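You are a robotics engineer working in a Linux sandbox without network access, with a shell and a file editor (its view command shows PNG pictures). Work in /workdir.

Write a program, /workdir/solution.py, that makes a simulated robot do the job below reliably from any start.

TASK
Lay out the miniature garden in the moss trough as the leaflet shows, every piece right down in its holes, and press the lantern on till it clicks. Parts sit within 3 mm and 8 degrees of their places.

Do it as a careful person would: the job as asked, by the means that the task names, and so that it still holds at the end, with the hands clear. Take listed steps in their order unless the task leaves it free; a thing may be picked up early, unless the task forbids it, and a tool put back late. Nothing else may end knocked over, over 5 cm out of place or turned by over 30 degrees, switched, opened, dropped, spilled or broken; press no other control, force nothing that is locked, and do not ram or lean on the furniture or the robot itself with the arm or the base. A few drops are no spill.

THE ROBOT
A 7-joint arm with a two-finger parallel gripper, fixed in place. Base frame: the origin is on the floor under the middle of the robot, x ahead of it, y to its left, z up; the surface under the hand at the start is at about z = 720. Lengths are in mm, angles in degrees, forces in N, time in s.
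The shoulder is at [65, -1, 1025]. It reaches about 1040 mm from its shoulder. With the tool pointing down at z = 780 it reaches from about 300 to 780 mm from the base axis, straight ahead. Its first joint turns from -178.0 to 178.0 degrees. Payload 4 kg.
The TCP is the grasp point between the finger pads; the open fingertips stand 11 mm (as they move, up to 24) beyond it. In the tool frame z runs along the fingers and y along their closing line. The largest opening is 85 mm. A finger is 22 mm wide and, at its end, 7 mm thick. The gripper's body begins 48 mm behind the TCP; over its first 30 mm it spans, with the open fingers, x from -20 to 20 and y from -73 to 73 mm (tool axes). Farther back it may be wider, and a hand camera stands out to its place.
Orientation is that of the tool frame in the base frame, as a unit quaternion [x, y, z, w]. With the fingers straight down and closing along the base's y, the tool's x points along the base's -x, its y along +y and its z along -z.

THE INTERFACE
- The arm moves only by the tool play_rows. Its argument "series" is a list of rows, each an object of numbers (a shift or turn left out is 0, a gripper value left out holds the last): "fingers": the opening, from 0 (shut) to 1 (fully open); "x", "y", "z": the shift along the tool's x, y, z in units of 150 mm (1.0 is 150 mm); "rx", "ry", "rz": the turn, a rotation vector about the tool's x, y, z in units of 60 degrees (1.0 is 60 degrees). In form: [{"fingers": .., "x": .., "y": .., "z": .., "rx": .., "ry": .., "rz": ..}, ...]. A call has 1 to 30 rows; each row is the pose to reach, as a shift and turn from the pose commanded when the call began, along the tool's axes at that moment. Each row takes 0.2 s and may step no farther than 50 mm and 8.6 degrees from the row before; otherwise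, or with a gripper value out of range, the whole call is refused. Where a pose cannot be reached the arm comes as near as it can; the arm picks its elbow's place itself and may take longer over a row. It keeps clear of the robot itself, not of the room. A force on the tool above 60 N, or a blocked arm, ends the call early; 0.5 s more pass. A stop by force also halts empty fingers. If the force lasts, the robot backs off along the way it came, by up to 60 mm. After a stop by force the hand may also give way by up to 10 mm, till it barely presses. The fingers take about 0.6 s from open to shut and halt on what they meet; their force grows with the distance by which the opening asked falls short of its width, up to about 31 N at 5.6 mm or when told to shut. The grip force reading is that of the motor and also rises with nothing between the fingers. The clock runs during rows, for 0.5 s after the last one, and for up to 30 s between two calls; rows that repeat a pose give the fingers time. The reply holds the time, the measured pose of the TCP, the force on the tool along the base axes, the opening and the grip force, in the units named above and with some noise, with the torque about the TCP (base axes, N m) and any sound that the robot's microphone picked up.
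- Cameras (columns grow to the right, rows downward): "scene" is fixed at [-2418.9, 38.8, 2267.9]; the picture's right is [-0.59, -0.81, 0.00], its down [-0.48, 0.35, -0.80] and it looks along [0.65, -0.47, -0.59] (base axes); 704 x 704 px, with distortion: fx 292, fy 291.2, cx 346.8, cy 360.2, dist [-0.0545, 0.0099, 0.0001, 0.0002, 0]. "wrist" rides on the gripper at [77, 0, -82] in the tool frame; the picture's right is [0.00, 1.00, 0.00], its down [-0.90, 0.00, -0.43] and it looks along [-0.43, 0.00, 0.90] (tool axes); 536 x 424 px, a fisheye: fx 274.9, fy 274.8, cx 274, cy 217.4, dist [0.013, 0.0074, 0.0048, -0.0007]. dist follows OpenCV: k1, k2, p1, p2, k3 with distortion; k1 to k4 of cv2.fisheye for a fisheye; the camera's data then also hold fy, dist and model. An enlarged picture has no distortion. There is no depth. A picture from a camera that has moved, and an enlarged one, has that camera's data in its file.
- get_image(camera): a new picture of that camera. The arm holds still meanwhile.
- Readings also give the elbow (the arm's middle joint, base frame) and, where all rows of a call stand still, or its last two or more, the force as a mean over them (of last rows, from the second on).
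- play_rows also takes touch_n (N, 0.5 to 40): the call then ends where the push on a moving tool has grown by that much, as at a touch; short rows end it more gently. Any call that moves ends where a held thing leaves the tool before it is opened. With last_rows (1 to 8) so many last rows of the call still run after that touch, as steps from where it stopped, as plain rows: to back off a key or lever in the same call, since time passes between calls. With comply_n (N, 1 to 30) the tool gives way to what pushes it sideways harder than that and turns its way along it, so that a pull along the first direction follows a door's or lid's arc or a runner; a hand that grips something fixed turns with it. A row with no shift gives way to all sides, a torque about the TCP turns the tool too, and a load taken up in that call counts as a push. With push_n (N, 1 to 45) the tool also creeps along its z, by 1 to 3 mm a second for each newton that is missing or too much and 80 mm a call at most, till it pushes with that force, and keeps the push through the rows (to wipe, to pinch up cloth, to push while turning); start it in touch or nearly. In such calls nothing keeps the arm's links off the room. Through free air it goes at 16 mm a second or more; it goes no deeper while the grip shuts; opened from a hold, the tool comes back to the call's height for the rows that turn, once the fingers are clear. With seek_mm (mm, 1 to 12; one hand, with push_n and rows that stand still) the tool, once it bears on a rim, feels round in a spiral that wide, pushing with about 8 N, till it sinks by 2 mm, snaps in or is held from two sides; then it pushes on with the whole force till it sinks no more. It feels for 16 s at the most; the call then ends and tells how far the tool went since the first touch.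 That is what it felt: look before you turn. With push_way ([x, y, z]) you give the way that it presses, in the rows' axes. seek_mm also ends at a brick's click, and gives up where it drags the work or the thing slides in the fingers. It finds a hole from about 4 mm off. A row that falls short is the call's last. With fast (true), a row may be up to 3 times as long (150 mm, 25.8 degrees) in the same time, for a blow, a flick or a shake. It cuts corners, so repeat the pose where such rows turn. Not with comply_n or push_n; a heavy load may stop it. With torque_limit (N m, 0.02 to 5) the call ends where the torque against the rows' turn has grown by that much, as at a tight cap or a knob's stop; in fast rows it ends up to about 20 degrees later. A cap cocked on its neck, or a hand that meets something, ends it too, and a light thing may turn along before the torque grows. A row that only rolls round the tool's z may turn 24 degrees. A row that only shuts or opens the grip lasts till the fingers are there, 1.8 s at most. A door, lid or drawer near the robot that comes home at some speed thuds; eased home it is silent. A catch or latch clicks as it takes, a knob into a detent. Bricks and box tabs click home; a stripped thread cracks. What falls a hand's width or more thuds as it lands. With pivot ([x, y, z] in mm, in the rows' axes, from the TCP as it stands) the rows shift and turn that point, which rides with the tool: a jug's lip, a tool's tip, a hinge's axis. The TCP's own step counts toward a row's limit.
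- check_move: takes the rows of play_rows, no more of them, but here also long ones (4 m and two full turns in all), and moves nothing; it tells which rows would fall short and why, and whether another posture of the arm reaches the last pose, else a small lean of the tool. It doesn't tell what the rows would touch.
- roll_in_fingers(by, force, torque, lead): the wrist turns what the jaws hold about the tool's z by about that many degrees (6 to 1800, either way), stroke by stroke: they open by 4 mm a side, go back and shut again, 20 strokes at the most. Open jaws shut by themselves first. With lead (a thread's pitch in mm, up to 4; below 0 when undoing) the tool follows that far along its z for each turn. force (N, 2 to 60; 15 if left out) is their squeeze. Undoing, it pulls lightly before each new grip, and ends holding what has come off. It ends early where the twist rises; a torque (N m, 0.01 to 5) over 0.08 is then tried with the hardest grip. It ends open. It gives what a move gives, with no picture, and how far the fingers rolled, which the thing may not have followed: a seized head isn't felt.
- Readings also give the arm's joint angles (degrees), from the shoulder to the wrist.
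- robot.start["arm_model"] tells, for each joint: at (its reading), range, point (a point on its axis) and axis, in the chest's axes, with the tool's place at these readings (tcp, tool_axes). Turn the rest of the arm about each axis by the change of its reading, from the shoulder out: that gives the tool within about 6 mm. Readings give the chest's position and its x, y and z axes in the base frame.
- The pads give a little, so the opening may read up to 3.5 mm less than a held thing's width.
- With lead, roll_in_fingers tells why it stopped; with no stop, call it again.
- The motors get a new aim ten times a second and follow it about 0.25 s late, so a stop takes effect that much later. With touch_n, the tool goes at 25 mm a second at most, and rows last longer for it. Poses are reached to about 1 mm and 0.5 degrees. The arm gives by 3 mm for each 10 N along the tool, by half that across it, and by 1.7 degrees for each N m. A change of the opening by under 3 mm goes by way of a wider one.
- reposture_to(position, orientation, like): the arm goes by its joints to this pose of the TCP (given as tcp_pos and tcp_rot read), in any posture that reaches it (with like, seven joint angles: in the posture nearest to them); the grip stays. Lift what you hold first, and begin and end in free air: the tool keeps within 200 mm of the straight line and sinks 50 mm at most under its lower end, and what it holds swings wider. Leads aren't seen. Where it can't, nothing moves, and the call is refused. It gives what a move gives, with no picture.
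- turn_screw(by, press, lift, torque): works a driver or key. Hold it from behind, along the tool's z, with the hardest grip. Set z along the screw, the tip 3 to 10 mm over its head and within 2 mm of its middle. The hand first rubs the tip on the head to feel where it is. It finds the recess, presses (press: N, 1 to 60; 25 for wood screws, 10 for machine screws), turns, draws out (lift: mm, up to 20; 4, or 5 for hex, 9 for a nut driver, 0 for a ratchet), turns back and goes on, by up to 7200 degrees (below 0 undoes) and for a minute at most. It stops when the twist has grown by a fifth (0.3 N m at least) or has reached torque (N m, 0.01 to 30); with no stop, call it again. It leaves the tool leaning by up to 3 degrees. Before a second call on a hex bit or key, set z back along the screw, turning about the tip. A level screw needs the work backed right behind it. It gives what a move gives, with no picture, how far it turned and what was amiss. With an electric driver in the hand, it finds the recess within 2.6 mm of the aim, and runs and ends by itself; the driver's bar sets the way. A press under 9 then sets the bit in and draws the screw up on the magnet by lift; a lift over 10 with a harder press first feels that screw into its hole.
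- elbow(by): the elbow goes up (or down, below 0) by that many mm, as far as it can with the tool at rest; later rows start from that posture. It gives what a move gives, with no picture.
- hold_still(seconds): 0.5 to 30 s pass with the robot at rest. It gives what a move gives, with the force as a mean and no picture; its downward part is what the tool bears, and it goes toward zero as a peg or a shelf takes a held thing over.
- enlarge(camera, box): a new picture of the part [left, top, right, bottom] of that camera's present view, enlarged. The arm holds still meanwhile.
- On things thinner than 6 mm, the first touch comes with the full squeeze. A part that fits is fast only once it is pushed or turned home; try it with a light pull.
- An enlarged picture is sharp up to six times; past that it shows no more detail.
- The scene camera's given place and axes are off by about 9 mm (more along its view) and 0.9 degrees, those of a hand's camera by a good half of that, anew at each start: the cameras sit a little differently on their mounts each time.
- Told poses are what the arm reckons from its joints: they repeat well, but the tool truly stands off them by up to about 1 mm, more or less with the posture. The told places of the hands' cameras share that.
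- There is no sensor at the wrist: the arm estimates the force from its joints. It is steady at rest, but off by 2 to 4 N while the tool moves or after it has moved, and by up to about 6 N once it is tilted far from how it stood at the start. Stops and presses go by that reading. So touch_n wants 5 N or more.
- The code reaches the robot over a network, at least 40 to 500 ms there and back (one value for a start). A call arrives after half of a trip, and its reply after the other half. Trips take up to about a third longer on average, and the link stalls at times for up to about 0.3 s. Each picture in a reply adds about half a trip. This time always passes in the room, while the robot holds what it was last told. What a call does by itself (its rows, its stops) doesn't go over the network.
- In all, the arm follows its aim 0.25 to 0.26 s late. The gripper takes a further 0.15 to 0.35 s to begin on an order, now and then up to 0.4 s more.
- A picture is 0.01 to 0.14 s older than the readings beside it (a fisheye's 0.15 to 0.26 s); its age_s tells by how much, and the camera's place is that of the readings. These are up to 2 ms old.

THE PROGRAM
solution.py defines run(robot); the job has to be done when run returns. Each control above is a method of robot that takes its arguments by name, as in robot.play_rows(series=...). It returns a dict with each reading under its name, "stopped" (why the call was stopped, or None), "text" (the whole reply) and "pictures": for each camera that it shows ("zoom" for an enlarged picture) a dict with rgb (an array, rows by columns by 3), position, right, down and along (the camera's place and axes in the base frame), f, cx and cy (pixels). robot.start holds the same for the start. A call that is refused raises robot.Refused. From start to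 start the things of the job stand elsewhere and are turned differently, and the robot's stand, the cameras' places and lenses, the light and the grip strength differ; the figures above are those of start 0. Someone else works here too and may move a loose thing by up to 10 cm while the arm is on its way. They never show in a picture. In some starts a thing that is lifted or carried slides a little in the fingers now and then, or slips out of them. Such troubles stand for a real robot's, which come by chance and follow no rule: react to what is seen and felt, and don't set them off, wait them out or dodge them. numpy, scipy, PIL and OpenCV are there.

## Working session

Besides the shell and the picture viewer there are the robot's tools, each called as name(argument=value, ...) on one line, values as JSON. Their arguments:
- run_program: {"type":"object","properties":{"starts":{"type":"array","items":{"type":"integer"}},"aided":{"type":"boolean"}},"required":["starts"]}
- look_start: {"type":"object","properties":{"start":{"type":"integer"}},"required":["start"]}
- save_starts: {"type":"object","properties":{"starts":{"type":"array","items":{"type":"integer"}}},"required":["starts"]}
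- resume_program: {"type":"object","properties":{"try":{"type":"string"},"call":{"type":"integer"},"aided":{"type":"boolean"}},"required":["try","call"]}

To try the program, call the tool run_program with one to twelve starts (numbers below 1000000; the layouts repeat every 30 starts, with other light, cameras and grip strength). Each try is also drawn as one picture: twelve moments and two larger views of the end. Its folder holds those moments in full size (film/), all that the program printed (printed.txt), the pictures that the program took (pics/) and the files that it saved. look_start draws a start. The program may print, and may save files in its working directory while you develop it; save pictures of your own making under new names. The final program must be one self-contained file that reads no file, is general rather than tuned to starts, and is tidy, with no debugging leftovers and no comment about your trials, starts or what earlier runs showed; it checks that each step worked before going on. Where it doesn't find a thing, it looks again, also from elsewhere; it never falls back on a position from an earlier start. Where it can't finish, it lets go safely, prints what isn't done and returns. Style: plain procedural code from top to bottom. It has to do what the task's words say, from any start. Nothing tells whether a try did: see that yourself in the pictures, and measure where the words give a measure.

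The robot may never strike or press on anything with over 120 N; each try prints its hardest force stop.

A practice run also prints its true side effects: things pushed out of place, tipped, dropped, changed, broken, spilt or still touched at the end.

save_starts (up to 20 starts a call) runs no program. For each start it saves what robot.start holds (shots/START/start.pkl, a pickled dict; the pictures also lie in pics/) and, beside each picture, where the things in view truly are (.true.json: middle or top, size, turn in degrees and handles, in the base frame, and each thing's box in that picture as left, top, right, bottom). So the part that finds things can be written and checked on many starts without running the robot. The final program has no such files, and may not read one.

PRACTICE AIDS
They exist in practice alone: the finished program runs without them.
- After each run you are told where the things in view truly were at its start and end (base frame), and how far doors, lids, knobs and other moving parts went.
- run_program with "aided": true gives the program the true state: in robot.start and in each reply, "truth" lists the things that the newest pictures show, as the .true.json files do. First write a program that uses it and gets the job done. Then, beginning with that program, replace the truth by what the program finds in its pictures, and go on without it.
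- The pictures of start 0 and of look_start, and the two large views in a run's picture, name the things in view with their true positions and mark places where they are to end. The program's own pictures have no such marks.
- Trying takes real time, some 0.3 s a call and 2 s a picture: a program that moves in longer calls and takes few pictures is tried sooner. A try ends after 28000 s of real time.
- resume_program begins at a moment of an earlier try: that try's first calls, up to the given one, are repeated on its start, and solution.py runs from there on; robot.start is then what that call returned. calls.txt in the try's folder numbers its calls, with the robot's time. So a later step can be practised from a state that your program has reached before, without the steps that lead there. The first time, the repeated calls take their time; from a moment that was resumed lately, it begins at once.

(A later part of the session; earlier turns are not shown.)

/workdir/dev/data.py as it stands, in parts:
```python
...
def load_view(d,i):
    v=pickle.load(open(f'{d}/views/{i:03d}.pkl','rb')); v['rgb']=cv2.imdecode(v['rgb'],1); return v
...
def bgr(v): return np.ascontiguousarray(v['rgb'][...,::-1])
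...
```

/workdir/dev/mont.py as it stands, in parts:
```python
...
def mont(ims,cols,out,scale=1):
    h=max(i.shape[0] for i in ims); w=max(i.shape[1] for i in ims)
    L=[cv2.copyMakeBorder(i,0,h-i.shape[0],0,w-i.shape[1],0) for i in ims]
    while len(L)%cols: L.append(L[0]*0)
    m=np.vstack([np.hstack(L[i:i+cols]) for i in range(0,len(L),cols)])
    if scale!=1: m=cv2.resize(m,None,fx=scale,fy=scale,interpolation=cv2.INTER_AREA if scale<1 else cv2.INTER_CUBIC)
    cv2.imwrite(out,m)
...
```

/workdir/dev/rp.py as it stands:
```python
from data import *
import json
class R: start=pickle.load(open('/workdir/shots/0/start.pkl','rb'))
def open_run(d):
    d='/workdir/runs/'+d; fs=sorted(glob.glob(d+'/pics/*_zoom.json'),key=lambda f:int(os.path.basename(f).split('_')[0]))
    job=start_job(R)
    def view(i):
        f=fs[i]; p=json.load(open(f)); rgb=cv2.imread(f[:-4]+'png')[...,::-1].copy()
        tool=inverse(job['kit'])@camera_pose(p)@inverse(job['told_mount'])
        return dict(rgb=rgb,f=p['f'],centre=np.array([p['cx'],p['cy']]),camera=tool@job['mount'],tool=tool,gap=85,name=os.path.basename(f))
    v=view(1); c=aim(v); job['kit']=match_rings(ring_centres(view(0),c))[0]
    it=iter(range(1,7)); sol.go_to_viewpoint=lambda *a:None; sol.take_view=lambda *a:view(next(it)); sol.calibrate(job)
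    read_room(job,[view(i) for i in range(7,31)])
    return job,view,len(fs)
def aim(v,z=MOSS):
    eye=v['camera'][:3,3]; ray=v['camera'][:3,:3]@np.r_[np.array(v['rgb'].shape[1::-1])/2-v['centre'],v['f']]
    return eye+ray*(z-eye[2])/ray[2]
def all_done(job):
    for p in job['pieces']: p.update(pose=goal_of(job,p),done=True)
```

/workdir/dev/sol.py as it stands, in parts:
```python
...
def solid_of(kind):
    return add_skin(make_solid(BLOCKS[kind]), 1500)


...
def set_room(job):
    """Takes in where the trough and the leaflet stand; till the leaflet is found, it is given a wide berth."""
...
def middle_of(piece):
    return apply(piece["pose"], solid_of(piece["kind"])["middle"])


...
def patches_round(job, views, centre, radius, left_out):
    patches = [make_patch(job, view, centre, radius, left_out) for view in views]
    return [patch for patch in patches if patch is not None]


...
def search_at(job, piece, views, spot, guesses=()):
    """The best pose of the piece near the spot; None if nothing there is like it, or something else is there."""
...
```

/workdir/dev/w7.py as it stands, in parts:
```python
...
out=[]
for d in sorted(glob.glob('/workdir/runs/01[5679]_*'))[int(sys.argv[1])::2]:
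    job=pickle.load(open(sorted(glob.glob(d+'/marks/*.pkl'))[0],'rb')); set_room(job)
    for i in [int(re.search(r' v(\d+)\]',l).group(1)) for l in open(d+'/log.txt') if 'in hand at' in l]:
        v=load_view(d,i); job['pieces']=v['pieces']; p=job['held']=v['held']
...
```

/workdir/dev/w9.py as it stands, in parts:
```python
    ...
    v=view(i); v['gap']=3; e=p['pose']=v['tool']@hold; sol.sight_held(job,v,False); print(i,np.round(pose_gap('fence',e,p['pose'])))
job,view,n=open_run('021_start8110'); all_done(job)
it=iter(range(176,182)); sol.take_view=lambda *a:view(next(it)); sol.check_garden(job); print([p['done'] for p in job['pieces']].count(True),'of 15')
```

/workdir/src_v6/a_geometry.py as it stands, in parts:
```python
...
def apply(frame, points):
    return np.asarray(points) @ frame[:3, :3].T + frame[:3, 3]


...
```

run_program(starts=[10040,10071,10103,10134,10166,10197])

```text
start 10040: the program ran to its end; ended at 1125 s after 695 calls; force stops 0; side effects: none; picture: runs/025_start10040/film.png
truly, at the start (base frame, mm): model cottage middle [662.0, 340.0, 757.0], turned -90.0 degrees; stone well middle [619.0, -300.0, 741.0], turned -121.0 degrees; well canopy middle [726.0, -171.0, 744.0], turned 139.0 degrees; arched bridge middle [393.0, -51.0, 738.0], turned -155.0 degrees; model fir tree middle [614.0, 547.0, 763.0], turned -131.0 degrees; garden seat middle [741.0, 462.0, 730.0], turned 90.0 degrees; model lamp post middle [461.0, 520.0, 760.0], turned 62.0 degrees; picket fence middle [542.0, -195.0, 752.0], turned -90.0 degrees; picket fence middle [487.0, -195.0, 752.0], turned -90.0 degrees; picket fence middle [487.0, -97.0, 752.0], turned -90.0 degrees; spotted toadstool middle [427.0, -190.0, 742.0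], turned -157.0 degrees; spotted toadstool middle [691.0, -279.0, 752.0], turned -31.0 degrees; thatched roof middle [405.0, 374.0, 740.0], turned 73.0 degrees; brick chimney middle [492.0, 340.0, 751.0], turned -90.0 degrees; post lantern middle [556.0, 470.0, 758.0], turned 73.0 degrees; moss trough middle [577.0, 125.0, 746.0], turned -90.0 degrees
truly, at the end (base frame, mm): model cottage middle [624.0, 215.0, 775.0], turned -90.0 degrees; stone well middle [627.0, 36.0, 764.0], turned 61.0 degrees; well canopy middle [628.0, 37.0, 785.0], turned -90.0 degrees; arched bridge middle [570.0, 100.0, 768.0], turned 90.0 degrees; model fir tree middle [633.0, 143.0, 793.0], turned -123.0 degrees; garden seat middle [557.0, 223.0, 769.0], turned -90.0 degrees; model lamp post middle [561.0, 165.0, 780.0], turned 57.0 degrees; picket fence middle [511.0, 221.0, 770.0], turned 90.0 degrees; picket fence middle [511.0, 159.0, 770.0], turned -90.0 degrees; picket fence middle [511.0, 31.0, 770.0], turned -90.0 degrees; spotted toadstool middle [549.0, 51.0, 772.0], turned 122.0 degrees; spotted toadstool middle [569.0, 12.0, 772.0], turned 76.0 degrees; thatched roof middle [624.0, 215.0, 813.0], turned -90.0 degrees; brick chimney middle [624.0, 202.0, 833.0], turned -90.0 degrees; post lantern middle [561.0, 165.0, 816.0], turned -14.0 degrees; moss trough middle [577.0, 125.0, 746.0], turned -90.0 degrees
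All pieces are in place.
The lantern clicked.

start 10071: the program ran to its end; ended at 1141 s after 711 calls; force stops 0; side effects: none; picture: runs/025_start10071/film.png
truly, at the start (base frame, mm): model cottage middle [467.0, 204.0, 754.0], turned -118.0 degrees; stone well middle [789.0, -265.0, 740.0], turned 122.0 degrees; well canopy middle [463.0, -152.0, 736.0], turned -155.0 degrees; arched bridge middle [456.0, 10.0, 738.0], turned -121.0 degrees; model fir tree middle [458.0, 435.0, 763.0], turned 57.0 degrees; garden seat middle [469.0, 326.0, 734.0], turned -50.0 degrees; model lamp post middle [810.0, 450.0, 750.0], turned 46.0 degrees; picket fence middle [592.0, -195.0, 752.0], turned -90.0 degrees; picket fence middle [537.0, -195.0, 752.0], turned -90.0 degrees; picket fence middle [537.0, -97.0, 752.0], turned -90.0 degrees; spotted toadstool middle [682.0, -290.0, 742.0], turned 73.0 degrees; spotted toadstool middle [575.0, -272.0, 752.0], turned 149.0 degrees; thatched roof middle [627.0, 340.0, 755.0], turned -90.0 degrees; brick chimney middle [542.0, 340.0, 751.0], turned -90.0 degrees; post lantern middle [583.0, 410.0, 758.0], turned -22.0 degrees; moss trough middle [627.0, 125.0, 746.0], turned -90.0 degrees
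truly, at the end (base frame, mm): model cottage middle [674.0, 215.0, 775.0], turned -90.0 degrees; stone well middle [677.0, 37.0, 764.0], turned 33.0 degrees; well canopy middle [677.0, 37.0, 785.0], turned 90.0 degrees; arched bridge middle [619.0, 101.0, 768.0], turned -90.0 degrees; model fir tree middle [683.0, 143.0, 793.0], turned 54.0 degrees; garden seat middle [607.0, 223.0, 769.0], turned -90.0 degrees; model lamp post middle [611.0, 165.0, 780.0], turned 103.0 degrees; picket fence middle [561.0, 221.0, 770.0], turned -90.0 degrees; picket fence middle [561.0, 159.0, 770.0], turned -90.0 degrees; picket fence middle [561.0, 31.0, 770.0], turned 90.0 degrees; spotted toadstool middle [619.0, 13.0, 772.0], turned -172.0 degrees; spotted toadstool middle [599.0, 51.0, 772.0], turned -37.0 degrees; thatched roof middle [674.0, 215.0, 813.0], turned -90.0 degrees; brick chimney middle [674.0, 202.0, 833.0], turned -179.0 degrees; post lantern middle [611.0, 165.0, 816.0], turned -173.0 degrees; moss trough middle [627.0, 125.0, 746.0], turned -90.0 degrees
truly, parts that move: kitchen scale tare button slides from 0 (shut) to 2 (open) mm: -0 at the start, -0 to -0 on the way, -0 at the end
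All pieces are in place.
The lantern clicked.

start 10103: the program ran to its end; ended at 1209 s after 739 calls; force stops 0; side effects: none; picture: runs/025_start10103/film.png
truly, at the start (base frame, mm): model cottage middle [912.0, -221.0, 752.0], turned -178.0 degrees; stone well middle [308.0, -695.0, 736.0], turned 128.0 degrees; well canopy middle [412.0, -637.0, 767.0], turned -37.0 degrees; arched bridge middle [243.0, -593.0, 733.0], turned 122.0 degrees; model fir tree middle [762.0, 47.0, 773.0], turned 47.0 degrees; garden seat middle [630.0, -14.0, 728.0], turned 110.0 degrees; model lamp post middle [618.0, -136.0, 760.0], turned -2.0 degrees; picket fence middle [316.0, -521.0, 752.0], turned -135.0 degrees; picket fence middle [277.0, -482.0, 752.0], turned -135.0 degrees; picket fence middle [346.0, -413.0, 752.0], turned -135.0 degrees; spotted toadstool middle [254.0, -283.0, 729.0], turned -128.0 degrees; spotted toadstool middle [270.0, -397.0, 742.0], turned -52.0 degrees; thatched roof middle [486.0, -151.0, 739.0], turned -136.0 degrees; brick chimney middle [659.0, -107.0, 751.0], turned -135.0 degrees; moss trough middle [567.0, -320.0, 746.0], turned -135.0 degrees; miniature garden board middle [567.0, -320.0, 732.0], turned -135.0 degrees
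truly, at the end (base frame, mm): model cottage middle [664.0, -289.0, 775.0], turned -135.0 degrees; stone well middle [540.0, -418.0, 764.0], turned -34.0 degrees; well canopy middle [541.0, -417.0, 785.0], turned -135.0 degrees; arched bridge middle [545.0, -331.0, 768.0], turned 45.0 degrees; model fir tree middle [619.0, -347.0, 793.0], turned -59.0 degrees; garden seat middle [622.0, -236.0, 769.0], turned -135.0 degrees; model lamp post middle [585.0, -280.0, 780.0], turned -171.0 degrees; picket fence middle [588.0, -205.0, 770.0], turned -135.0 degrees; picket fence middle [545.0, -249.0, 770.0], turned -135.0 degrees; picket fence middle [454.0, -339.0, 770.0], turned 45.0 degrees; spotted toadstool middle [495.0, -352.0, 772.0], turned 174.0 degrees; spotted toadstool middle [482.0, -393.0, 772.0], turned -44.0 degrees; thatched roof middle [665.0, -289.0, 813.0], turned -135.0 degrees; brick chimney middle [655.0, -298.0, 833.0], turned -135.0 degrees; post lantern middle [585.0, -280.0, 816.0], turned 12.0 degrees; moss trough middle [567.0, -320.0, 746.0], turned -135.0 degrees
All pieces are in place.
The lantern clicked.

start 10134: the program ran to its end; ended at 1131 s after 697 calls; force stops 0; side effects: none; picture: runs/025_start10134/film.png
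truly, at the start (base frame, mm): model cottage middle [612.0, 340.0, 757.0], turned -90.0 degrees; stone well middle [386.0, -197.0, 746.0], turned 148.0 degrees; well canopy middle [341.0, -120.0, 755.0], turned 179.0 degrees; arched bridge middle [595.0, -278.0, 742.0], turned 63.0 degrees; model fir tree middle [655.0, 433.0, 773.0], turned 53.0 degrees; garden seat middle [364.0, 428.0, 729.0], turned -108.0 degrees; model lamp post middle [684.0, 364.0, 750.0], turned -43.0 degrees; picket fence middle [492.0, -195.0, 752.0], turned -90.0 degrees; picket fence middle [437.0, -195.0, 752.0], turned -90.0 degrees; picket fence middle [437.0, -97.0, 752.0], turned -90.0 degrees; spotted toadstool middle [384.0, 6.0, 752.0], turned 2.0 degrees; spotted toadstool middle [340.0, 6.0, 742.0], turned -19.0 degrees; thatched roof middle [367.0, 352.0, 740.0], turned -84.0 degrees; brick chimney middle [442.0, 340.0, 751.0], turned -90.0 degrees; post lantern middle [488.0, 339.0, 758.0], turned -17.0 degrees; moss trough middle [527.0, 125.0, 746.0], turned -90.0 degrees
truly, at the end (base frame, mm): model cottage middle [573.0, 215.0, 775.0], turned -90.0 degrees; stone well middle [577.0, 36.0, 764.0], turned 61.0 degrees; well canopy middle [578.0, 37.0, 785.0], turned -90.0 degrees; arched bridge middle [519.0, 101.0, 768.0], turned 90.0 degrees; model fir tree middle [583.0, 143.0, 793.0], turned -93.0 degrees; garden seat middle [507.0, 223.0, 769.0], turned -90.0 degrees; model lamp post middle [511.0, 164.0, 780.0], turned -50.0 degrees; picket fence middle [461.0, 221.0, 770.0], turned -90.0 degrees; picket fence middle [461.0, 159.0, 770.0], turned -90.0 degrees; picket fence middle [461.0, 31.0, 770.0], turned -90.0 degrees; spotted toadstool middle [519.0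, 13.0, 772.0], turned 31.0 degrees; spotted toadstool middle [499.0, 51.0, 772.0], turned -112.0 degrees; thatched roof middle [574.0, 214.0, 813.0], turned -90.0 degrees; brick chimney middle [574.0, 201.0, 833.0], turned 90.0 degrees; post lantern middle [511.0, 164.0, 816.0], turned -50.0 degrees; moss trough middle [527.0, 125.0, 746.0], turned -90.0 degrees
All pieces are in place.
The lantern clicked.

start 10166: the program ran to its end; ended at 1371 s after 814 calls; force stops 0; side effects: none; picture: runs/025_start10166/film.png
truly, at the start (base frame, mm): model cottage middle [339.0, 788.0, 753.0], turned 165.0 degrees; stone well middle [797.0, 344.0, 736.0], turned -49.0 degrees; well canopy middle [822.0, 201.0, 739.0], turned -30.0 degrees; arched bridge middle [717.0, 119.0, 748.0], turned -138.0 degrees; model fir tree middle [158.0, 696.0, 773.0], turned -64.0 degrees; garden seat middle [145.0, 497.0, 728.0], turned -97.0 degrees; model lamp post middle [198.0, 457.0, 750.0], turned -128.0 degrees; picket fence middle [663.0, 175.0, 752.0], turned -45.0 degrees; picket fence middle [624.0, 136.0, 752.0], turned -45.0 degrees; picket fence middle [554.0, 205.0, 752.0], turned -45.0 degrees; spotted toadstool middle [515.0, 245.0, 752.0], turned 139.0 degrees; thatched roof middle [292.0, 362.0, 740.0], turned 84.0 degrees; brick chimney middle [249.0, 518.0, 751.0], turned -45.0 degrees; post lantern middle [291.0, 565.0, 758.0], turned 140.0 degrees; moss trough middle [461.0, 426.0, 746.0], turned -45.0 degrees; miniature garden board middle [461.0, 426.0, 732.0], turned -45.0 degrees
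truly, at the end (base frame, mm): model cottage middle [430.0, 522.0, 775.0], turned -45.0 degrees; stone well middle [559.0, 399.0, 764.0], turned 82.0 degrees; well canopy middle [558.0, 399.0, 785.0], turned 135.0 degrees; arched bridge middle [472.0, 403.0, 768.0], turned 135.0 degrees; model fir tree middle [488.0, 478.0, 793.0], turned -100.0 degrees; garden seat middle [378.0, 481.0, 769.0], turned -45.0 degrees; model lamp post middle [421.0, 443.0, 780.0], turned 122.0 degrees; picket fence middle [346.0, 447.0, 770.0], turned -45.0 degrees; picket fence middle [390.0, 404.0, 770.0], turned -45.0 degrees; picket fence middle [481.0, 313.0, 770.0], turned -45.0 degrees; spotted toadstool middle [493.0, 354.0, 772.0], turned -47.0 degrees; spotted toadstool middle [534.0, 340.0, 772.0], turned 139.0 degrees; thatched roof middle [430.0, 522.0, 813.0], turned -45.0 degrees; brick chimney middle [440.0, 512.0, 833.0], turned -46.0 degrees; post lantern middle [421.0, 443.0, 816.0], turned 97.0 degrees; moss trough middle [461.0, 426.0, 746.0], turned -45.0 degrees
well: it has shifted too far in the fingers
All pieces are in place.
The lantern clicked.

start 10197: the program ran to its end; ended at 1518 s after 710 calls; force stops 0; side effects: none; picture: runs/025_start10197/film.png
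truly, at the start (base frame, mm): model cottage middle [612.0, 340.0, 757.0], turned -90.0 degrees; stone well middle [617.0, -90.0, 746.0], turned -90.0 degrees; well canopy middle [685.0, -188.0, 755.0], turned 96.0 degrees; arched bridge middle [636.0, -277.0, 743.0], turned 78.0 degrees; model fir tree middle [716.0, 264.0, 763.0], turned 175.0 degrees; garden seat middle [472.0, 575.0, 728.0], turned 9.0 degrees; model lamp post middle [626.0, 524.0, 760.0], turned 1.0 degrees; picket fence middle [492.0, -195.0, 752.0], turned -90.0 degrees; picket fence middle [437.0, -195.0, 752.0], turned -90.0 degrees; picket fence middle [437.0, -97.0, 752.0], turned -90.0 degrees; spotted toadstool middle [358.0, -135.0, 742.0], turned -8.0 degrees; spotted toadstool middle [370.0, -80.0, 742.0], turned 55.0 degrees; thatched roof middle [366.0, 143.0, 740.0], turned 0.0 degrees; brick chimney middle [442.0, 340.0, 751.0], turned -90.0 degrees; post lantern middle [474.0, 353.0, 758.0], turned 164.0 degrees; moss trough middle [527.0, 125.0, 746.0], turned -90.0 degrees
truly, at the end (base frame, mm): model cottage middle [573.0, 215.0, 775.0], turned -90.0 degrees; stone well middle [577.0, 37.0, 764.0], turned -85.0 degrees; well canopy middle [577.0, 37.0, 785.0], turned -90.0 degrees; arched bridge middle [519.0, 101.0, 768.0], turned 90.0 degrees; model fir tree middle [583.0, 142.0, 793.0], turned 19.0 degrees; garden seat middle [507.0, 223.0, 769.0], turned -90.0 degrees; model lamp post middle [511.0, 165.0, 780.0], turned 41.0 degrees; picket fence middle [461.0, 220.0, 770.0], turned -90.0 degrees; picket fence middle [461.0, 159.0, 770.0], turned -90.0 degrees; picket fence middle [461.0, 31.0, 770.0], turned 90.0 degrees; spotted toadstool middle [499.0,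 51.0, 772.0], turned -78.0 degrees; spotted toadstool middle [519.0, 12.0, 772.0], turned 99.0 degrees; thatched roof middle [573.0, 215.0, 813.0], turned -90.0 degrees; brick chimney middle [573.0, 201.0, 833.0], turned 180.0 degrees; post lantern middle [511.0, 165.0, 816.0], turned 122.0 degrees; moss trough middle [527.0, 125.0, 746.0], turned -90.0 degrees
truly, parts that move: kitchen scale tare button slides from 0 (shut) to 2 (open) mm: -0 at the start, -0 to -0 on the way, -0 at the end
canopy: the arm finds no way there
All pieces are in place.
The lantern clicked.
```

```bash
cd /workdir/dev; cat > w10.py <<'E'
from rp import *
job,view,n=open_run('025_start10166')
A=[(i,*aim(view(i))[:2].round().astype(int).tolist()) for i in range(55,95)]
k=next(i for i,x,y in A if x>200); print([a for a in A if k<=a[0]<k+16])
ims=[cv2.resize(bgr(view(i)),(250,250),interpolation=cv2.INTER_AREA) for i in range(k+2,k+12)]
mont(ims,5,'/workdir/pics/m.png')
E
python3 w10.py
```

```text
[(63, 298, 184), (64, 276, 183), (65, 307, 167), (66, 296, 182), (67, 289, 6), (68, 271, 10), (69, 267, 9), (70, 269, 9), (71, 270, 4), (72, 96, 45), (73, -294, -97), (74, -285, -77), (75, -286, -76), (76, -282, -75), (77, -279, -69), (78, 76, 57)]
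```

View /workdir/pics/m.png

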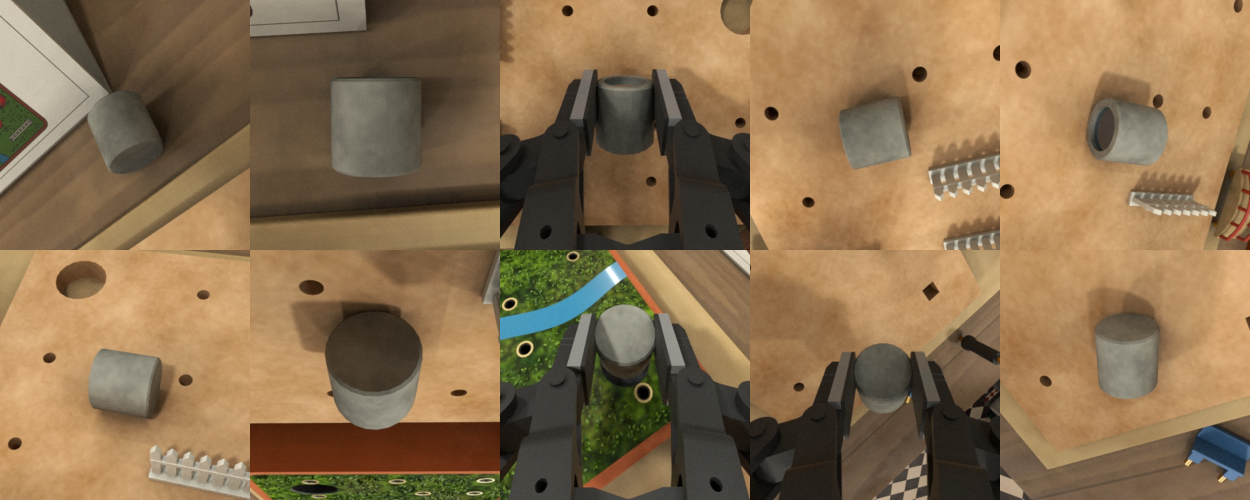

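```bash
cd /workdir/dev; sed -n '/^def lathe/,/^def add_skin/p' ../src/a_geometry.py | head -90; cat > w11.py <<'E'
from rp import *
import re
cases=[]
def add(name,job,p,vs,spot):
    f=search_at(job,p,vs,spot,[p['pose']] if p['pose'] is not None else []); sd=solid_of('well'); c=apply(f['pose'],sd['middle'])
    cases.append((name,f['pose'],patches_round(job,vs,c,sd['radius']+10,p)))
job,view,n=open_run('025_start10166'); p=job['pieces'][3]
add('10166a',job,p,[view(i) for i in (63,64,65)],np.array([294,178,736.])); add('10166b',job,p,[view(i) for i in (68,69,70)],np.array([269,9,760.])); add('10166c',job,p,[view(i) for i in (74,75,76)],np.array([-284,-76,760.]))
job,view,n=open_run('021_start8110'); all_done(job); p=job['pieces'][3]; add('8110',job,p,[view(i) for i in (182,183,184)],middle_of(p))
for d in sorted(glob.glob('/workdir/runs/01[5679]_*')+glob.glob('/workdir/runs/024_*')):
    job=pickle.load(open(sorted(glob.glob(d+'/marks/*.pkl'))[0],'rb')); set_room(job)
    for l in open(d+'/log.txt'):
        if 'inspect well True' in l:
            i=int(re.search(r' v(\d+)\]',l).group(1)); vs=[load_view(d,k) for k in (i-2,i-1,i)]; job['pieces']=vs[-1]['pieces']; p=job['pieces'][3]
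            add(d[14:]+':%d'%i,job,p,vs,middle_of(p))
pickle.dump(cases,open('wells.pkl','wb')); print(len(cases))
E
python3 w11.py
```

```text
def lathe(colour, profile, x=0.0, y=0.0, sides=20):
    around = (np.arange(sides) + 0.5) * 2 * np.pi / sides
    return colour, np.array([(x + r * np.cos(a), y + r * np.sin(a), z) for r, z in profile for a in around])


def prism_x(colour, xs, outline):
    return colour, np.array([(x, y, z) for x in xs for y, z in outline], float)


def prism_y(colour, ys, outline):
    return colour, np.array([(x, y, z) for y in ys for x, z in outline], float)


def placed(frame, blocks):
    return [(colour, apply(frame, points)) for colour, points in blocks]


def make_solid(blocks, spacing=1.5):
    """Collects the faces of the blocks and points along their edges."""
    planes, balls, edges = [], [], []
    corners = np.concatenate([points for _, points in blocks])
    offset = 0
    for _, points in blocks:
        hull = ConvexHull(points)
        planes.append(np.float32(np.unique(hull.equations.round(5) + 0.0, axis=0)))
        balls.append(np.r_[points.mean(0), length(points - points.mean(0)).max() + 0.5])
        normals = hull.equations[:, :3]
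        for k in range(3):
            other = hull.neighbors[:, k]
            bent = ((normals * normals[other]).sum(1) < 0.9999) & (other > np.arange(len(other)))
            ends = np.delete(hull.simplices, k, axis=1) + offset
            edges.append(np.c_[ends, normals, normals[other]][bent])
        offset += len(points)
    edges = np.concatenate(edges)
    ends = edges[:, :2].astype(int)
    along = corners[ends[:, 1]] - corners[ends[:, 0]]
    counts = np.maximum(1, np.round(length(along) / spacing)).astype(int)
    index = np.repeat(np.arange(len(edges)), counts)
    share = np.concatenate([(np.arange(n) + 0.5) / n for n in counts])
    middle = (corners.min(0) + corners.max(0)) / 2
    return {
        "blocks": blocks, "corners": corners, "middle": middle, "radius": length(corners - middle).max(),
        "planes": planes, "balls": np.array(balls),
        "colours": np.array([COLOUR_INDEX[colour] for colour, _ in blocks]),
        "edge": corners[ends[index, 0]] + along[index] * share[:, None],
        "tangent": unit(along)[index], "faces": edges[index, 2:].reshape(-1, 2, 3),
        "weight": (length(along) / counts / spacing)[index],
        "ends": ends[index], "share": share,  # DEV
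    }


def cast(solid, origin, targets):
    """Where rays from the origin first meet the solid: share of the way to the target, colour, normal."""
    rays = np.float32(targets - origin)
    depth, colour, normal = np.full(len(rays), 9.0, np.float32), np.full(len(rays), -1), np.zeros((len(rays), 3))
    balls = np.float32(solid["balls"] - np.r_[origin, 0])
    touch = (balls[:, :3] ** 2).sum(1) - balls[:, 3] ** 2
    within = balls[:, :3] @ (rays.T / length(rays)) > np.where(touch > 0, np.sqrt(abs(touch)), -np.inf)[:, None]
    for block in np.flatnonzero(within.any(1)):
        planes, near = solid["planes"][block], np.flatnonzero(within[block])
        height = planes[:, :3] @ np.float32(origin) + planes[:, 3]
        front = height > 0
        if front.any():
            rate = (planes[:, :3] / -np.where(front, height, np.minimum(height, -1e-6))[:, None]) @ rays[near].T
            entry = rate[front].min(0)
            hit = np.flatnonzero((entry > rate[~front].max(0)) & (entry * depth[near] > 1))
            depth[near[hit]], colour[near[hit]] = 1 / entry[hit], solid["colours"][block]
            normal[near[hit]] = planes[front][rate[:, hit][front].argmin(0), :3]
    return depth, colour, normal


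def distance(solid, points):
    """How far the points are outside the solid, erring low near corners."""
    points = np.float32(points).reshape(-1, 3).T
    return np.min([(p[:, :3] @ points + p[:, 3:]).max(0) for p in solid["planes"]], axis=0)


def add_skin(solid, count):
61
```

```bash
cd /workdir; md5sum solution.py dev/final_v3.py; wc -l solution.py; ls; ls dev; ls -d runs/* 2>/dev/null | tail -20
```

```text
a4c4cf3a10364c3459abf5b0b09d422f  solution.py
a4c4cf3a10364c3459abf5b0b09d422f  dev/final_v3.py
2030 solution.py
__pycache__
dev
pics
runs
shots
solution.py
src
src_v1
src_v2
src_v3
src_v4
src_v5
src_v6
start0
survey.py
survey.txt
survey2.py
L
R
S
__pycache__
base.py
build.py
cal.pkl
cal1.py
cal2.py
cal3.py
cal4.py
cal5.py
cal6.py
cal7.py
cal_live.pkl
col.py
col2.py
data.py
det.py
e1.py
e2.py
e3.py
ed.py
ext.py
fails0
final_v1.py
final_v2.py
final_v3.py
gt
gt.py
hooks.py
ih.py
ih2.py
ih3.py
ih4.py
kin.pkl
mc
mc.py
mc0a.txt
mc0b.txt
mc1a.txt
mc1b.txt
mc2a.txt
mc2b.txt
meas.py
meas2.py
mont.py
moved.py
o1
o2
pl.py
pl2.py
r0a.txt
r0b.txt
rp.py
rs.py
run_furn.py
run_survey.py
shapes0.py
sol.py
st.py
sv.py
t1.py
t10.py
t11.py
t12.py
t13.py
t14.py
t15.py
t2.py
t20.py
t21.py
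t22.py
t3.py
t4.py
t5.py
t6.py
t7.py
t8.py
t9.py
tb.py
top.py
v1.py
v2.py
w1.py
w10.py
w11.py
w2.py
w3.py
w4.py
w5.py
w6.py
w7.py
w7_0.pkl
w7_1.pkl
w8.py
w9.py
wells.pkl
runs/021_start8016
runs/021_start8047
runs/021_start8079
runs/021_start8110
runs/021_start8142
runs/021_start8173
runs/022_start8016
runs/023_start8016
runs/024_start8047
runs/024_start9015
runs/024_start9046
runs/024_start9077
runs/024_start9108
runs/024_start9139
runs/025_start10040
runs/025_start10071
runs/025_start10103
runs/025_start10134
runs/025_start10166
runs/025_start10197
```

```bash
cd /workdir; cat src/b_kit.py; cat dev/w11.py
```

```text
# ---------------------------------------------------------------- the kit

# Look of each material: log brightness, redness and blueness, then the spread of the three.
COLOURS = {
    "white": (5.05, 0.12, -0.21, 0.25, 0.06, 0.06), "stone": (4.65, 0.12, -0.22, 0.30, 0.06, 0.06),
    "red": (4.58, 1.37, -0.23, 0.25, 0.24, 0.10), "glass": (4.50, -0.02, -0.03, 0.35, 0.15, 0.14),
    "thatch": (4.70, 0.39, -0.97, 0.22, 0.05, 0.07), "brown": (4.35, 0.50, -0.45, 0.27, 0.10, 0.13),
    "brick": (4.49, 0.62, -0.40, 0.22, 0.16, 0.06), "clay": (4.65, 0.86, -0.68, 0.22, 0.05, 0.06),
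    "water": (4.25, -0.33, 0.13, 0.18, 0.11, 0.07), "brass": (4.57, 0.43, -1.04, 0.40, 0.13, 0.22),
    "tan": (4.89, 0.30, -0.55, 0.22, 0.04, 0.04), "green": (3.73, -0.63, -0.81, 0.24, 0.14, 0.12),
    "black": (3.90, 0.10, -0.14, 0.28, 0.10, 0.11), "amber": (4.68, 0.47, -1.34, 0.18, 0.06, 0.13),
    "blue": (4.58, -0.46, 0.36, 0.28, 0.11, 0.08), "tile": (4.55, 0.94, -0.35, 0.24, 0.14, 0.11),
    "cream": (5.05, 0.17, -0.54, 0.18, 0.05, 0.06), "bench": (4.52, 0.33, -0.41, 0.19, 0.03, 0.04),
    "board": (4.83, 0.29, -0.54, 0.22, 0.035, 0.04), "cork": (4.94, 0.39, -0.55, 0.20, 0.04, 0.045),
    "moss": (4.21, -0.30, -1.30, 0.24, 0.09, 0.25), "hole": (3.90, 0.05, -0.14, 0.45, 0.10, 0.20),
    "steel": (4.00, 0.12, -0.16, 0.45, 0.11, 0.14), "rail": (4.60, 1.00, -0.36, 0.25, 0.28, 0.10),
    "any": (4.40, 0.25, -0.45, 0.60, 0.50, 0.45),
}
COLOUR_INDEX = {name: i for i, name in enumerate(COLOURS)}
COLOUR_TABLE = np.float32(list(COLOURS.values()))

BENCH, BOARD, RACK, MOSS = 720.0, 730.0, 744.0, 762.0
PEG = 12.0
SIDES = (-1, 1)


def peg(x=0.0):
    return lathe("brass", [(2, 0), (3, 1), (3, PEG)], x, sides=14)


def cottage_blocks():
    blocks = [box("stone", (-25, 25), (-20, 20), (0, 19)), box("white", (-25, 25), (-20, 20), (19, 33)),
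              box("red", (-17, -5), (-20.6, -20), (17, 43)), box("glass", span(11, 13), (-20.4, -20), span(36, 13))]
    for s in SIDES:
        blocks += [box("white", (s * 15.4, s * 25), (-20, 20), (33, 54)),
                   box("white", (-15.4, 15.4), (s * 10.4, s * 20), (33, 54)),
                   box("glass", (s * 25, s * 25.4), span(0, 13), span(36, 13))]
    return blocks


def roof_blocks():
    gable = [(-26, 16), (26, 16), (0, 38)]
    return [box("brown", (-15, 15), (-10, 10), (0, 8)), box("thatch", (-28, 28), (-26, 26), (8, 16)),
            prism_x("thatch", (-28, 7.5), gable), prism_x("thatch", (18.5, 28), gable),
            *[prism_x("thatch", (7.5, 18.5), [(s * 26, 16), (s * 5.5, 16), (s * 5.5, 33.35)]) for s in SIDES]]


def canopy_blocks():
    axle = lathe("brown", [(2.4, -19), (2.4, 19)], 44, sides=10)[1][:, ::-1]
    return [peg(-23.5), peg(23.5), ("brown", axle),
            prism_x("tile", (-28, 28), [(-17, 52.2), (17, 52.2), (-17, 60), (17, 60), (0, 71)]),
            *[box("brown", span(s * 23.5, 8.8), span(0, 8.8), (PEG, 52.2)) for s in SIDES]]


def bridge_blocks():
    arch = [(x, 25 - 9 * (x / 28) ** 2) for x in np.linspace(-28, 28, 9)]
    rail = [(x, 34 - 9.6 * (x / 26.7) ** 2) for x in np.linspace(-26.7, 26.7, 7)]
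    blocks = [peg(-21), peg(21), prism_y("tan", (-12, 12), [(-28, PEG), (28, PEG)] + arch)]
    for s in SIDES:
        ys = span(s * 10.5, 1.8)
        blocks += [prism_y("rail", ys, [(x, z + d * 1.3) for x, z in rail[i:i + 2] for d in SIDES]) for i in range(6)]
        blocks += [box("rail", span(x, 1.9), ys, (15, 34 - 9.6 * (x / 26.7) ** 2)) for x in np.linspace(-25.8, 25.8, 5)]
    return blocks


def seat_blocks():
    return [peg(-14), peg(14), box("blue", (-20, 20), (-8, 8), (21, 24)), box("blue", (-20, 20), (5, 7.8), (24, 38)),
            *[box("blue", span(s * 14, 9), span(0, 13.8), (PEG, 21)) for s in SIDES]]


def fence_blocks():
    picket = [(-2.5, 15), (2.5, 15), (-2.5, 37.2), (2.5, 37.2), (0, 40.8)]
    return [peg(-20), peg(20), box("white", (-27, 27), (-4.5, 4.5), (PEG, 15)),
            box("white", (-26, 26), (-2, 2), (28, 31)),
            *[prism_y("white", (-1.45, 1.45), [(x + i * 7.83, z) for x, z in picket]) for i in range(-3, 4)]]


BLOCKS = {
    "cottage": cottage_blocks(), "roof": roof_blocks(), "canopy": canopy_blocks(), "bridge": bridge_blocks(),
    "seat": seat_blocks(), "fence": fence_blocks(),
    "chimney": [box("brick", (-5, 5), (-5, 5), (0, 36)), lathe("clay", [(3.3, 36), (3.1, 42)], sides=12)],
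    "well": [lathe("stone", [(16, 0), (16, 31), (15, 32)], sides=28),
             lathe("water", [(11.4, 31), (11.4, 32.1)], sides=28)],
    "fir": [peg(), lathe("brown", [(5, PEG), (5, 26)]), lathe("green", [(18, 26), (9.8, 42)]),
            lathe("green", [(15, 42), (8.6, 57)]), lathe("green", [(11, 57), (0.9, 86)])],
    "post": [peg(), lathe("black", [(8, PEG), (8, 17), (6, 21)]), lathe("black", [(6, 21), (6, 52)]),
             lathe("brass", [(3, 52), (3, 57.6), (2, 59.5)], sides=14)],
    "lantern": [lathe("black", [(7.5, 0), (7.5, 8)]), lathe("amber", [(7.5, 8), (8.4, 20)]),
                lathe("black", [(9.5, 20), (9.5, 21.5), (2, 28)])],
    "toadstool": [peg(), lathe("white", [(6.5, PEG), (5, 30)]),
                  lathe("red", [(12, 30), (12.2, 35), (10.7, 39), (8, 42), (1, 44)])],
}
PEG_XS = {"canopy": (-23.5, 23.5), "bridge": (-21, 21), "seat": (-14, 14), "fence": (-20, 20),
          "fir": (0,), "post": (0,), "toadstool": (0,)}
KEY_COLOURS = {"cottage": ["white"], "roof": ["thatch"], "fir": ["green"], "seat": ["blue"], "canopy": ["tile"],
               "fence": ["white"], "well": ["stone", "water"], "toadstool": ["red"], "chimney": ["brick", "clay"],
               "lantern": ["black", "amber"], "post": ["black"], "bridge": ["rail", "brass"]}
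ROUND = ("well", "fir", "post", "lantern", "toadstool")
# Turns about its upright axis that leave a piece as it is.
SYMMETRY = {"cottage": [0], "roof": [0], "seat": [0], "canopy": [0, 180], "bridge": [0, 180], "fence": [0, 180],
            "chimney": [0, 90, 180, 270], **{kind: list(range(0, 360, 15)) for kind in ROUND}}

# The leaflet, step by step: the piece, the piece that it sits on, and the place of its foot on that or in the trough.
LEAFLET = [
    ("cottage", None, (-90, 46, MOSS - 14)),
    ("roof", "cottage", (0, 0, 46)),
    ("chimney", "roof", (13, 0, 18)),
    ("well", None, (88, 50, MOSS - 14)),
    ("canopy", None, (88, 50, MOSS - PEG)),
    ("bridge", None, (24, -8, MOSS - PEG)),
    ("fir", None, (-18, 56, MOSS - PEG)),
    ("post", None, (-40, -16, MOSS - PEG)),
    ("lantern", "post", (0, 0, 52)),
    ("toadstool", None, (112, -8, MOSS - PEG)),
    ("toadstool", None, (74, -28, MOSS - PEG)),
    ("seat", None, (-98, -20, MOSS - PEG)),
    ("fence", None, (-96, -66, MOSS - PEG)),
    ("fence", None, (-34, -66, MOSS - PEG)),
    ("fence", None, (94, -66, MOSS - PEG)),
]
# The holes of the two racks beside the trough, where a piece can stand for a new grip.
RACK_SLOTS = {"fir": [(-320, 85)], "seat": [(-320, 15)], "post": [(-345, -70)], "canopy": [(320, 90)],
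              "bridge": [(320, 25)], "toadstool": [(215, 25), (215, -35)],
              "fence": [(320, -35), (320, -90), (222, -90)]}
RACK_POCKETS = {"cottage": (-215, 85, BOARD), "roof": (-215, 0, RACK - 8), "chimney": (-215, -85, BOARD),
                "well": (215, 90, BOARD)}
RINGS = np.array([(x + dx, y, MOSS) for kind, _, (x, y, _) in LEAFLET for dx in PEG_XS.get(kind, ())])
RACK_HOLES = np.array([(x + dx, y, RACK) for kind in RACK_SLOTS for x, y in RACK_SLOTS[kind] for dx in PEG_XS[kind]])

GROUND = [box("bench", (-465, 465), (-260, 490), (600, BENCH)), box("board", (-410, 410), (-145, 145), (700, BOARD)),
          *[box("cork", (s * 175, s * 375), (-122.5, 122.5), (700, RACK)) for s in SIDES]]
TROUGH = [box("clay", (-139, 139), (-94, 94), (700, MOSS))]
# The counter to the left of the bench, the table to its right and the cloth at its back.
NEIGHBOURS = [box("any", (-1500, -472), (-110, 600), (600, 882)), box("any", (472, 1500), (-900, 600), (600, 762)),
              box("any", (-400, -140), (320, 600), (600, 790))]
# More room to keep out of: what stands on the counter and the table, the wall and its shelf.
KEEP_OUT = [box("any", (-1500, -535), (-150, 600), (600, 960)), box("any", (630, 1500), (-900, 600), (600, 1050)),
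            box("any", (-1500, 1500), (480, 600), (600, 2000)), box("any", (-1500, 1500), (220, 600), (1220, 2000))]
TENT = [prism_x("any", (-210, 210), [(-96.5, 0), (96.5, 0), (0, 265)])]


def disc(colour, x, y, z, radius, lift):
    return lathe(colour, [(radius, z - 0.1), (radius, z + lift)], x, y, sides=24 if radius > 10 else 16)


def trough_marks():
    """The moss, stream, rings and holes, as thin blocks on top of the trough."""
    blocks = [box("moss", (-133, 133), (-88, 88), (750, MOSS + 0.02)),
              box("any", (7, 42), (-88, 88), (750, MOSS + 0.03)),
              box("hole", span(-90, 51), span(46, 41), (MOSS - 0.1, MOSS + 0.06)),
              disc("hole", 88, 50, MOSS, 16.6, 0.06)]
    for ring in RINGS:
        blocks += [disc("cream", *ring, 6.1, 0.04), disc("hole", *ring, 3.7, 0.06)]
    return blocks


def rack_marks():
    blocks = [disc("board", *RACK_POCKETS["well"][:2], RACK, 16.6, 0.06)]
    for kind, (width, depth) in (("cottage", (51, 41)), ("roof", (31, 21)), ("chimney", (11, 11))):
        x, y, _ = RACK_POCKETS[kind]
        blocks.append(box("board", span(x, width), span(y, depth), (RACK - 0.1, RACK + 0.06)))
    return blocks + [disc("hole", *hole, 3.7, 0.06) for hole in RACK_HOLES]


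@lru_cache(None)
def solid_of(kind):
    return add_skin(make_solid(BLOCKS[kind]), 1500)


# ---------------------------------------------------------------- the hand

OPEN = 85.0


def finger_tip(gap):
    """How far the fingertips stand beyond the TCP."""
    return np.sqrt(57.5 ** 2 - (gap / 2 - 5.6) ** 2) - 33


def link(half_width, a, b, radius):
    along = unit(np.subtract(b, a)) * radius
    across = along[::-1] * [1, -1]
    corners = [end + s * across * k + out * along * m
               for end, out in ((a, -1), (b, 1)) for s in SIDES for k, m in ((1, 0.4), (0.4, 1))]
    return prism_x("steel", (-half_width, half_width), corners)


def finger_blocks(gap):
    """The finger on the +y side, in the tool's frame."""
    y, tip = gap / 2, finger_tip(gap)
    joint, heel = np.array([y + 7.6, tip - 44.5]), np.array([y + 25.6, tip - 51])
    swing = np.arctan2(37, 44) - np.arctan2(joint[0] - 13.2, joint[1] + 77.5) - 0.12
    crank = np.array([30.6 + 31.7 * np.cos(swing), -83.5 + 31.7 * np.sin(swing)])
    return [box("steel", (-11, 11), (y, y + 7.3), (tip - 37.5, tip)),
            prism_x("steel", (-7.5, 7.5), [(y + 7, tip - 6), (y + 12.5, tip - 6), (y + 14, tip - 12),
                                           (y + 14, tip - 44), (y + 7, tip - 44)]),
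            link(13.5, joint, heel, 6.5), link(19.5, np.array([13.2, -77.5]), joint, 6.3), link(13.5, crank, heel, 6.5)]


def palm_blocks():
    camera = apply(pose((77, 0, -82), turn_about(1, -25.5)), box("steel", (-14, 14), (-14, 14), (-28, 0))[1])
    return [box("steel", (-19, 19), (-44, 44), (-100, -72)), box("steel", (-15, 15), (-26, 26), (-75, -48)),
            lathe("steel", [(41, -150), (41, -92)], sides=8), box("steel", (-57, -30), (-20, 20), (-125, -77)),
            ("steel", np.r_[camera, box("steel", (30, 31), (-8, 8), (-125, -108))[1]]),
            box("steel", (0, 85), (-48, 48), (-185, -130)), lathe("steel", [(52, -370), (52, -145)], sides=8)]


@lru_cache(None)
def hand_solid(gap):
    finger = finger_blocks(gap)
    return make_solid(finger + [(colour, points * [1, -1, 1]) for colour, points in finger] + palm_blocks(), 8)


from rp import *
import re
cases=[]
def add(name,job,p,vs,spot):
    f=search_at(job,p,vs,spot,[p['pose']] if p['pose'] is not None else []); sd=solid_of('well'); c=apply(f['pose'],sd['middle'])
    cases.append((name,f['pose'],patches_round(job,vs,c,sd['radius']+10,p)))
job,view,n=open_run('025_start10166'); p=job['pieces'][3]
add('10166a',job,p,[view(i) for i in (63,64,65)],np.array([294,178,736.])); add('10166b',job,p,[view(i) for i in (68,69,70)],np.array([269,9,760.])); add('10166c',job,p,[view(i) for i in (74,75,76)],np.array([-284,-76,760.]))
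job,view,n=open_run('021_start8110'); all_done(job); p=job['pieces'][3]; add('8110',job,p,[view(i) for i in (182,183,184)],middle_of(p))
for d in sorted(glob.glob('/workdir/runs/01[5679]_*')+glob.glob('/workdir/runs/024_*')):
    job=pickle.load(open(sorted(glob.glob(d+'/marks/*.pkl'))[0],'rb')); set_room(job)
    for l in open(d+'/log.txt'):
        if 'inspect well True' in l:
            i=int(re.search(r' v(\d+)\]',l).group(1)); vs=[load_view(d,k) for k in (i-2,i-1,i)]; job['pieces']=vs[-1]['pieces']; p=job['pieces'][3]
            add(d[14:]+':%d'%i,job,p,vs,middle_of(p))
pickle.dump(cases,open('wells.pkl','wb')); print(len(cases))
```

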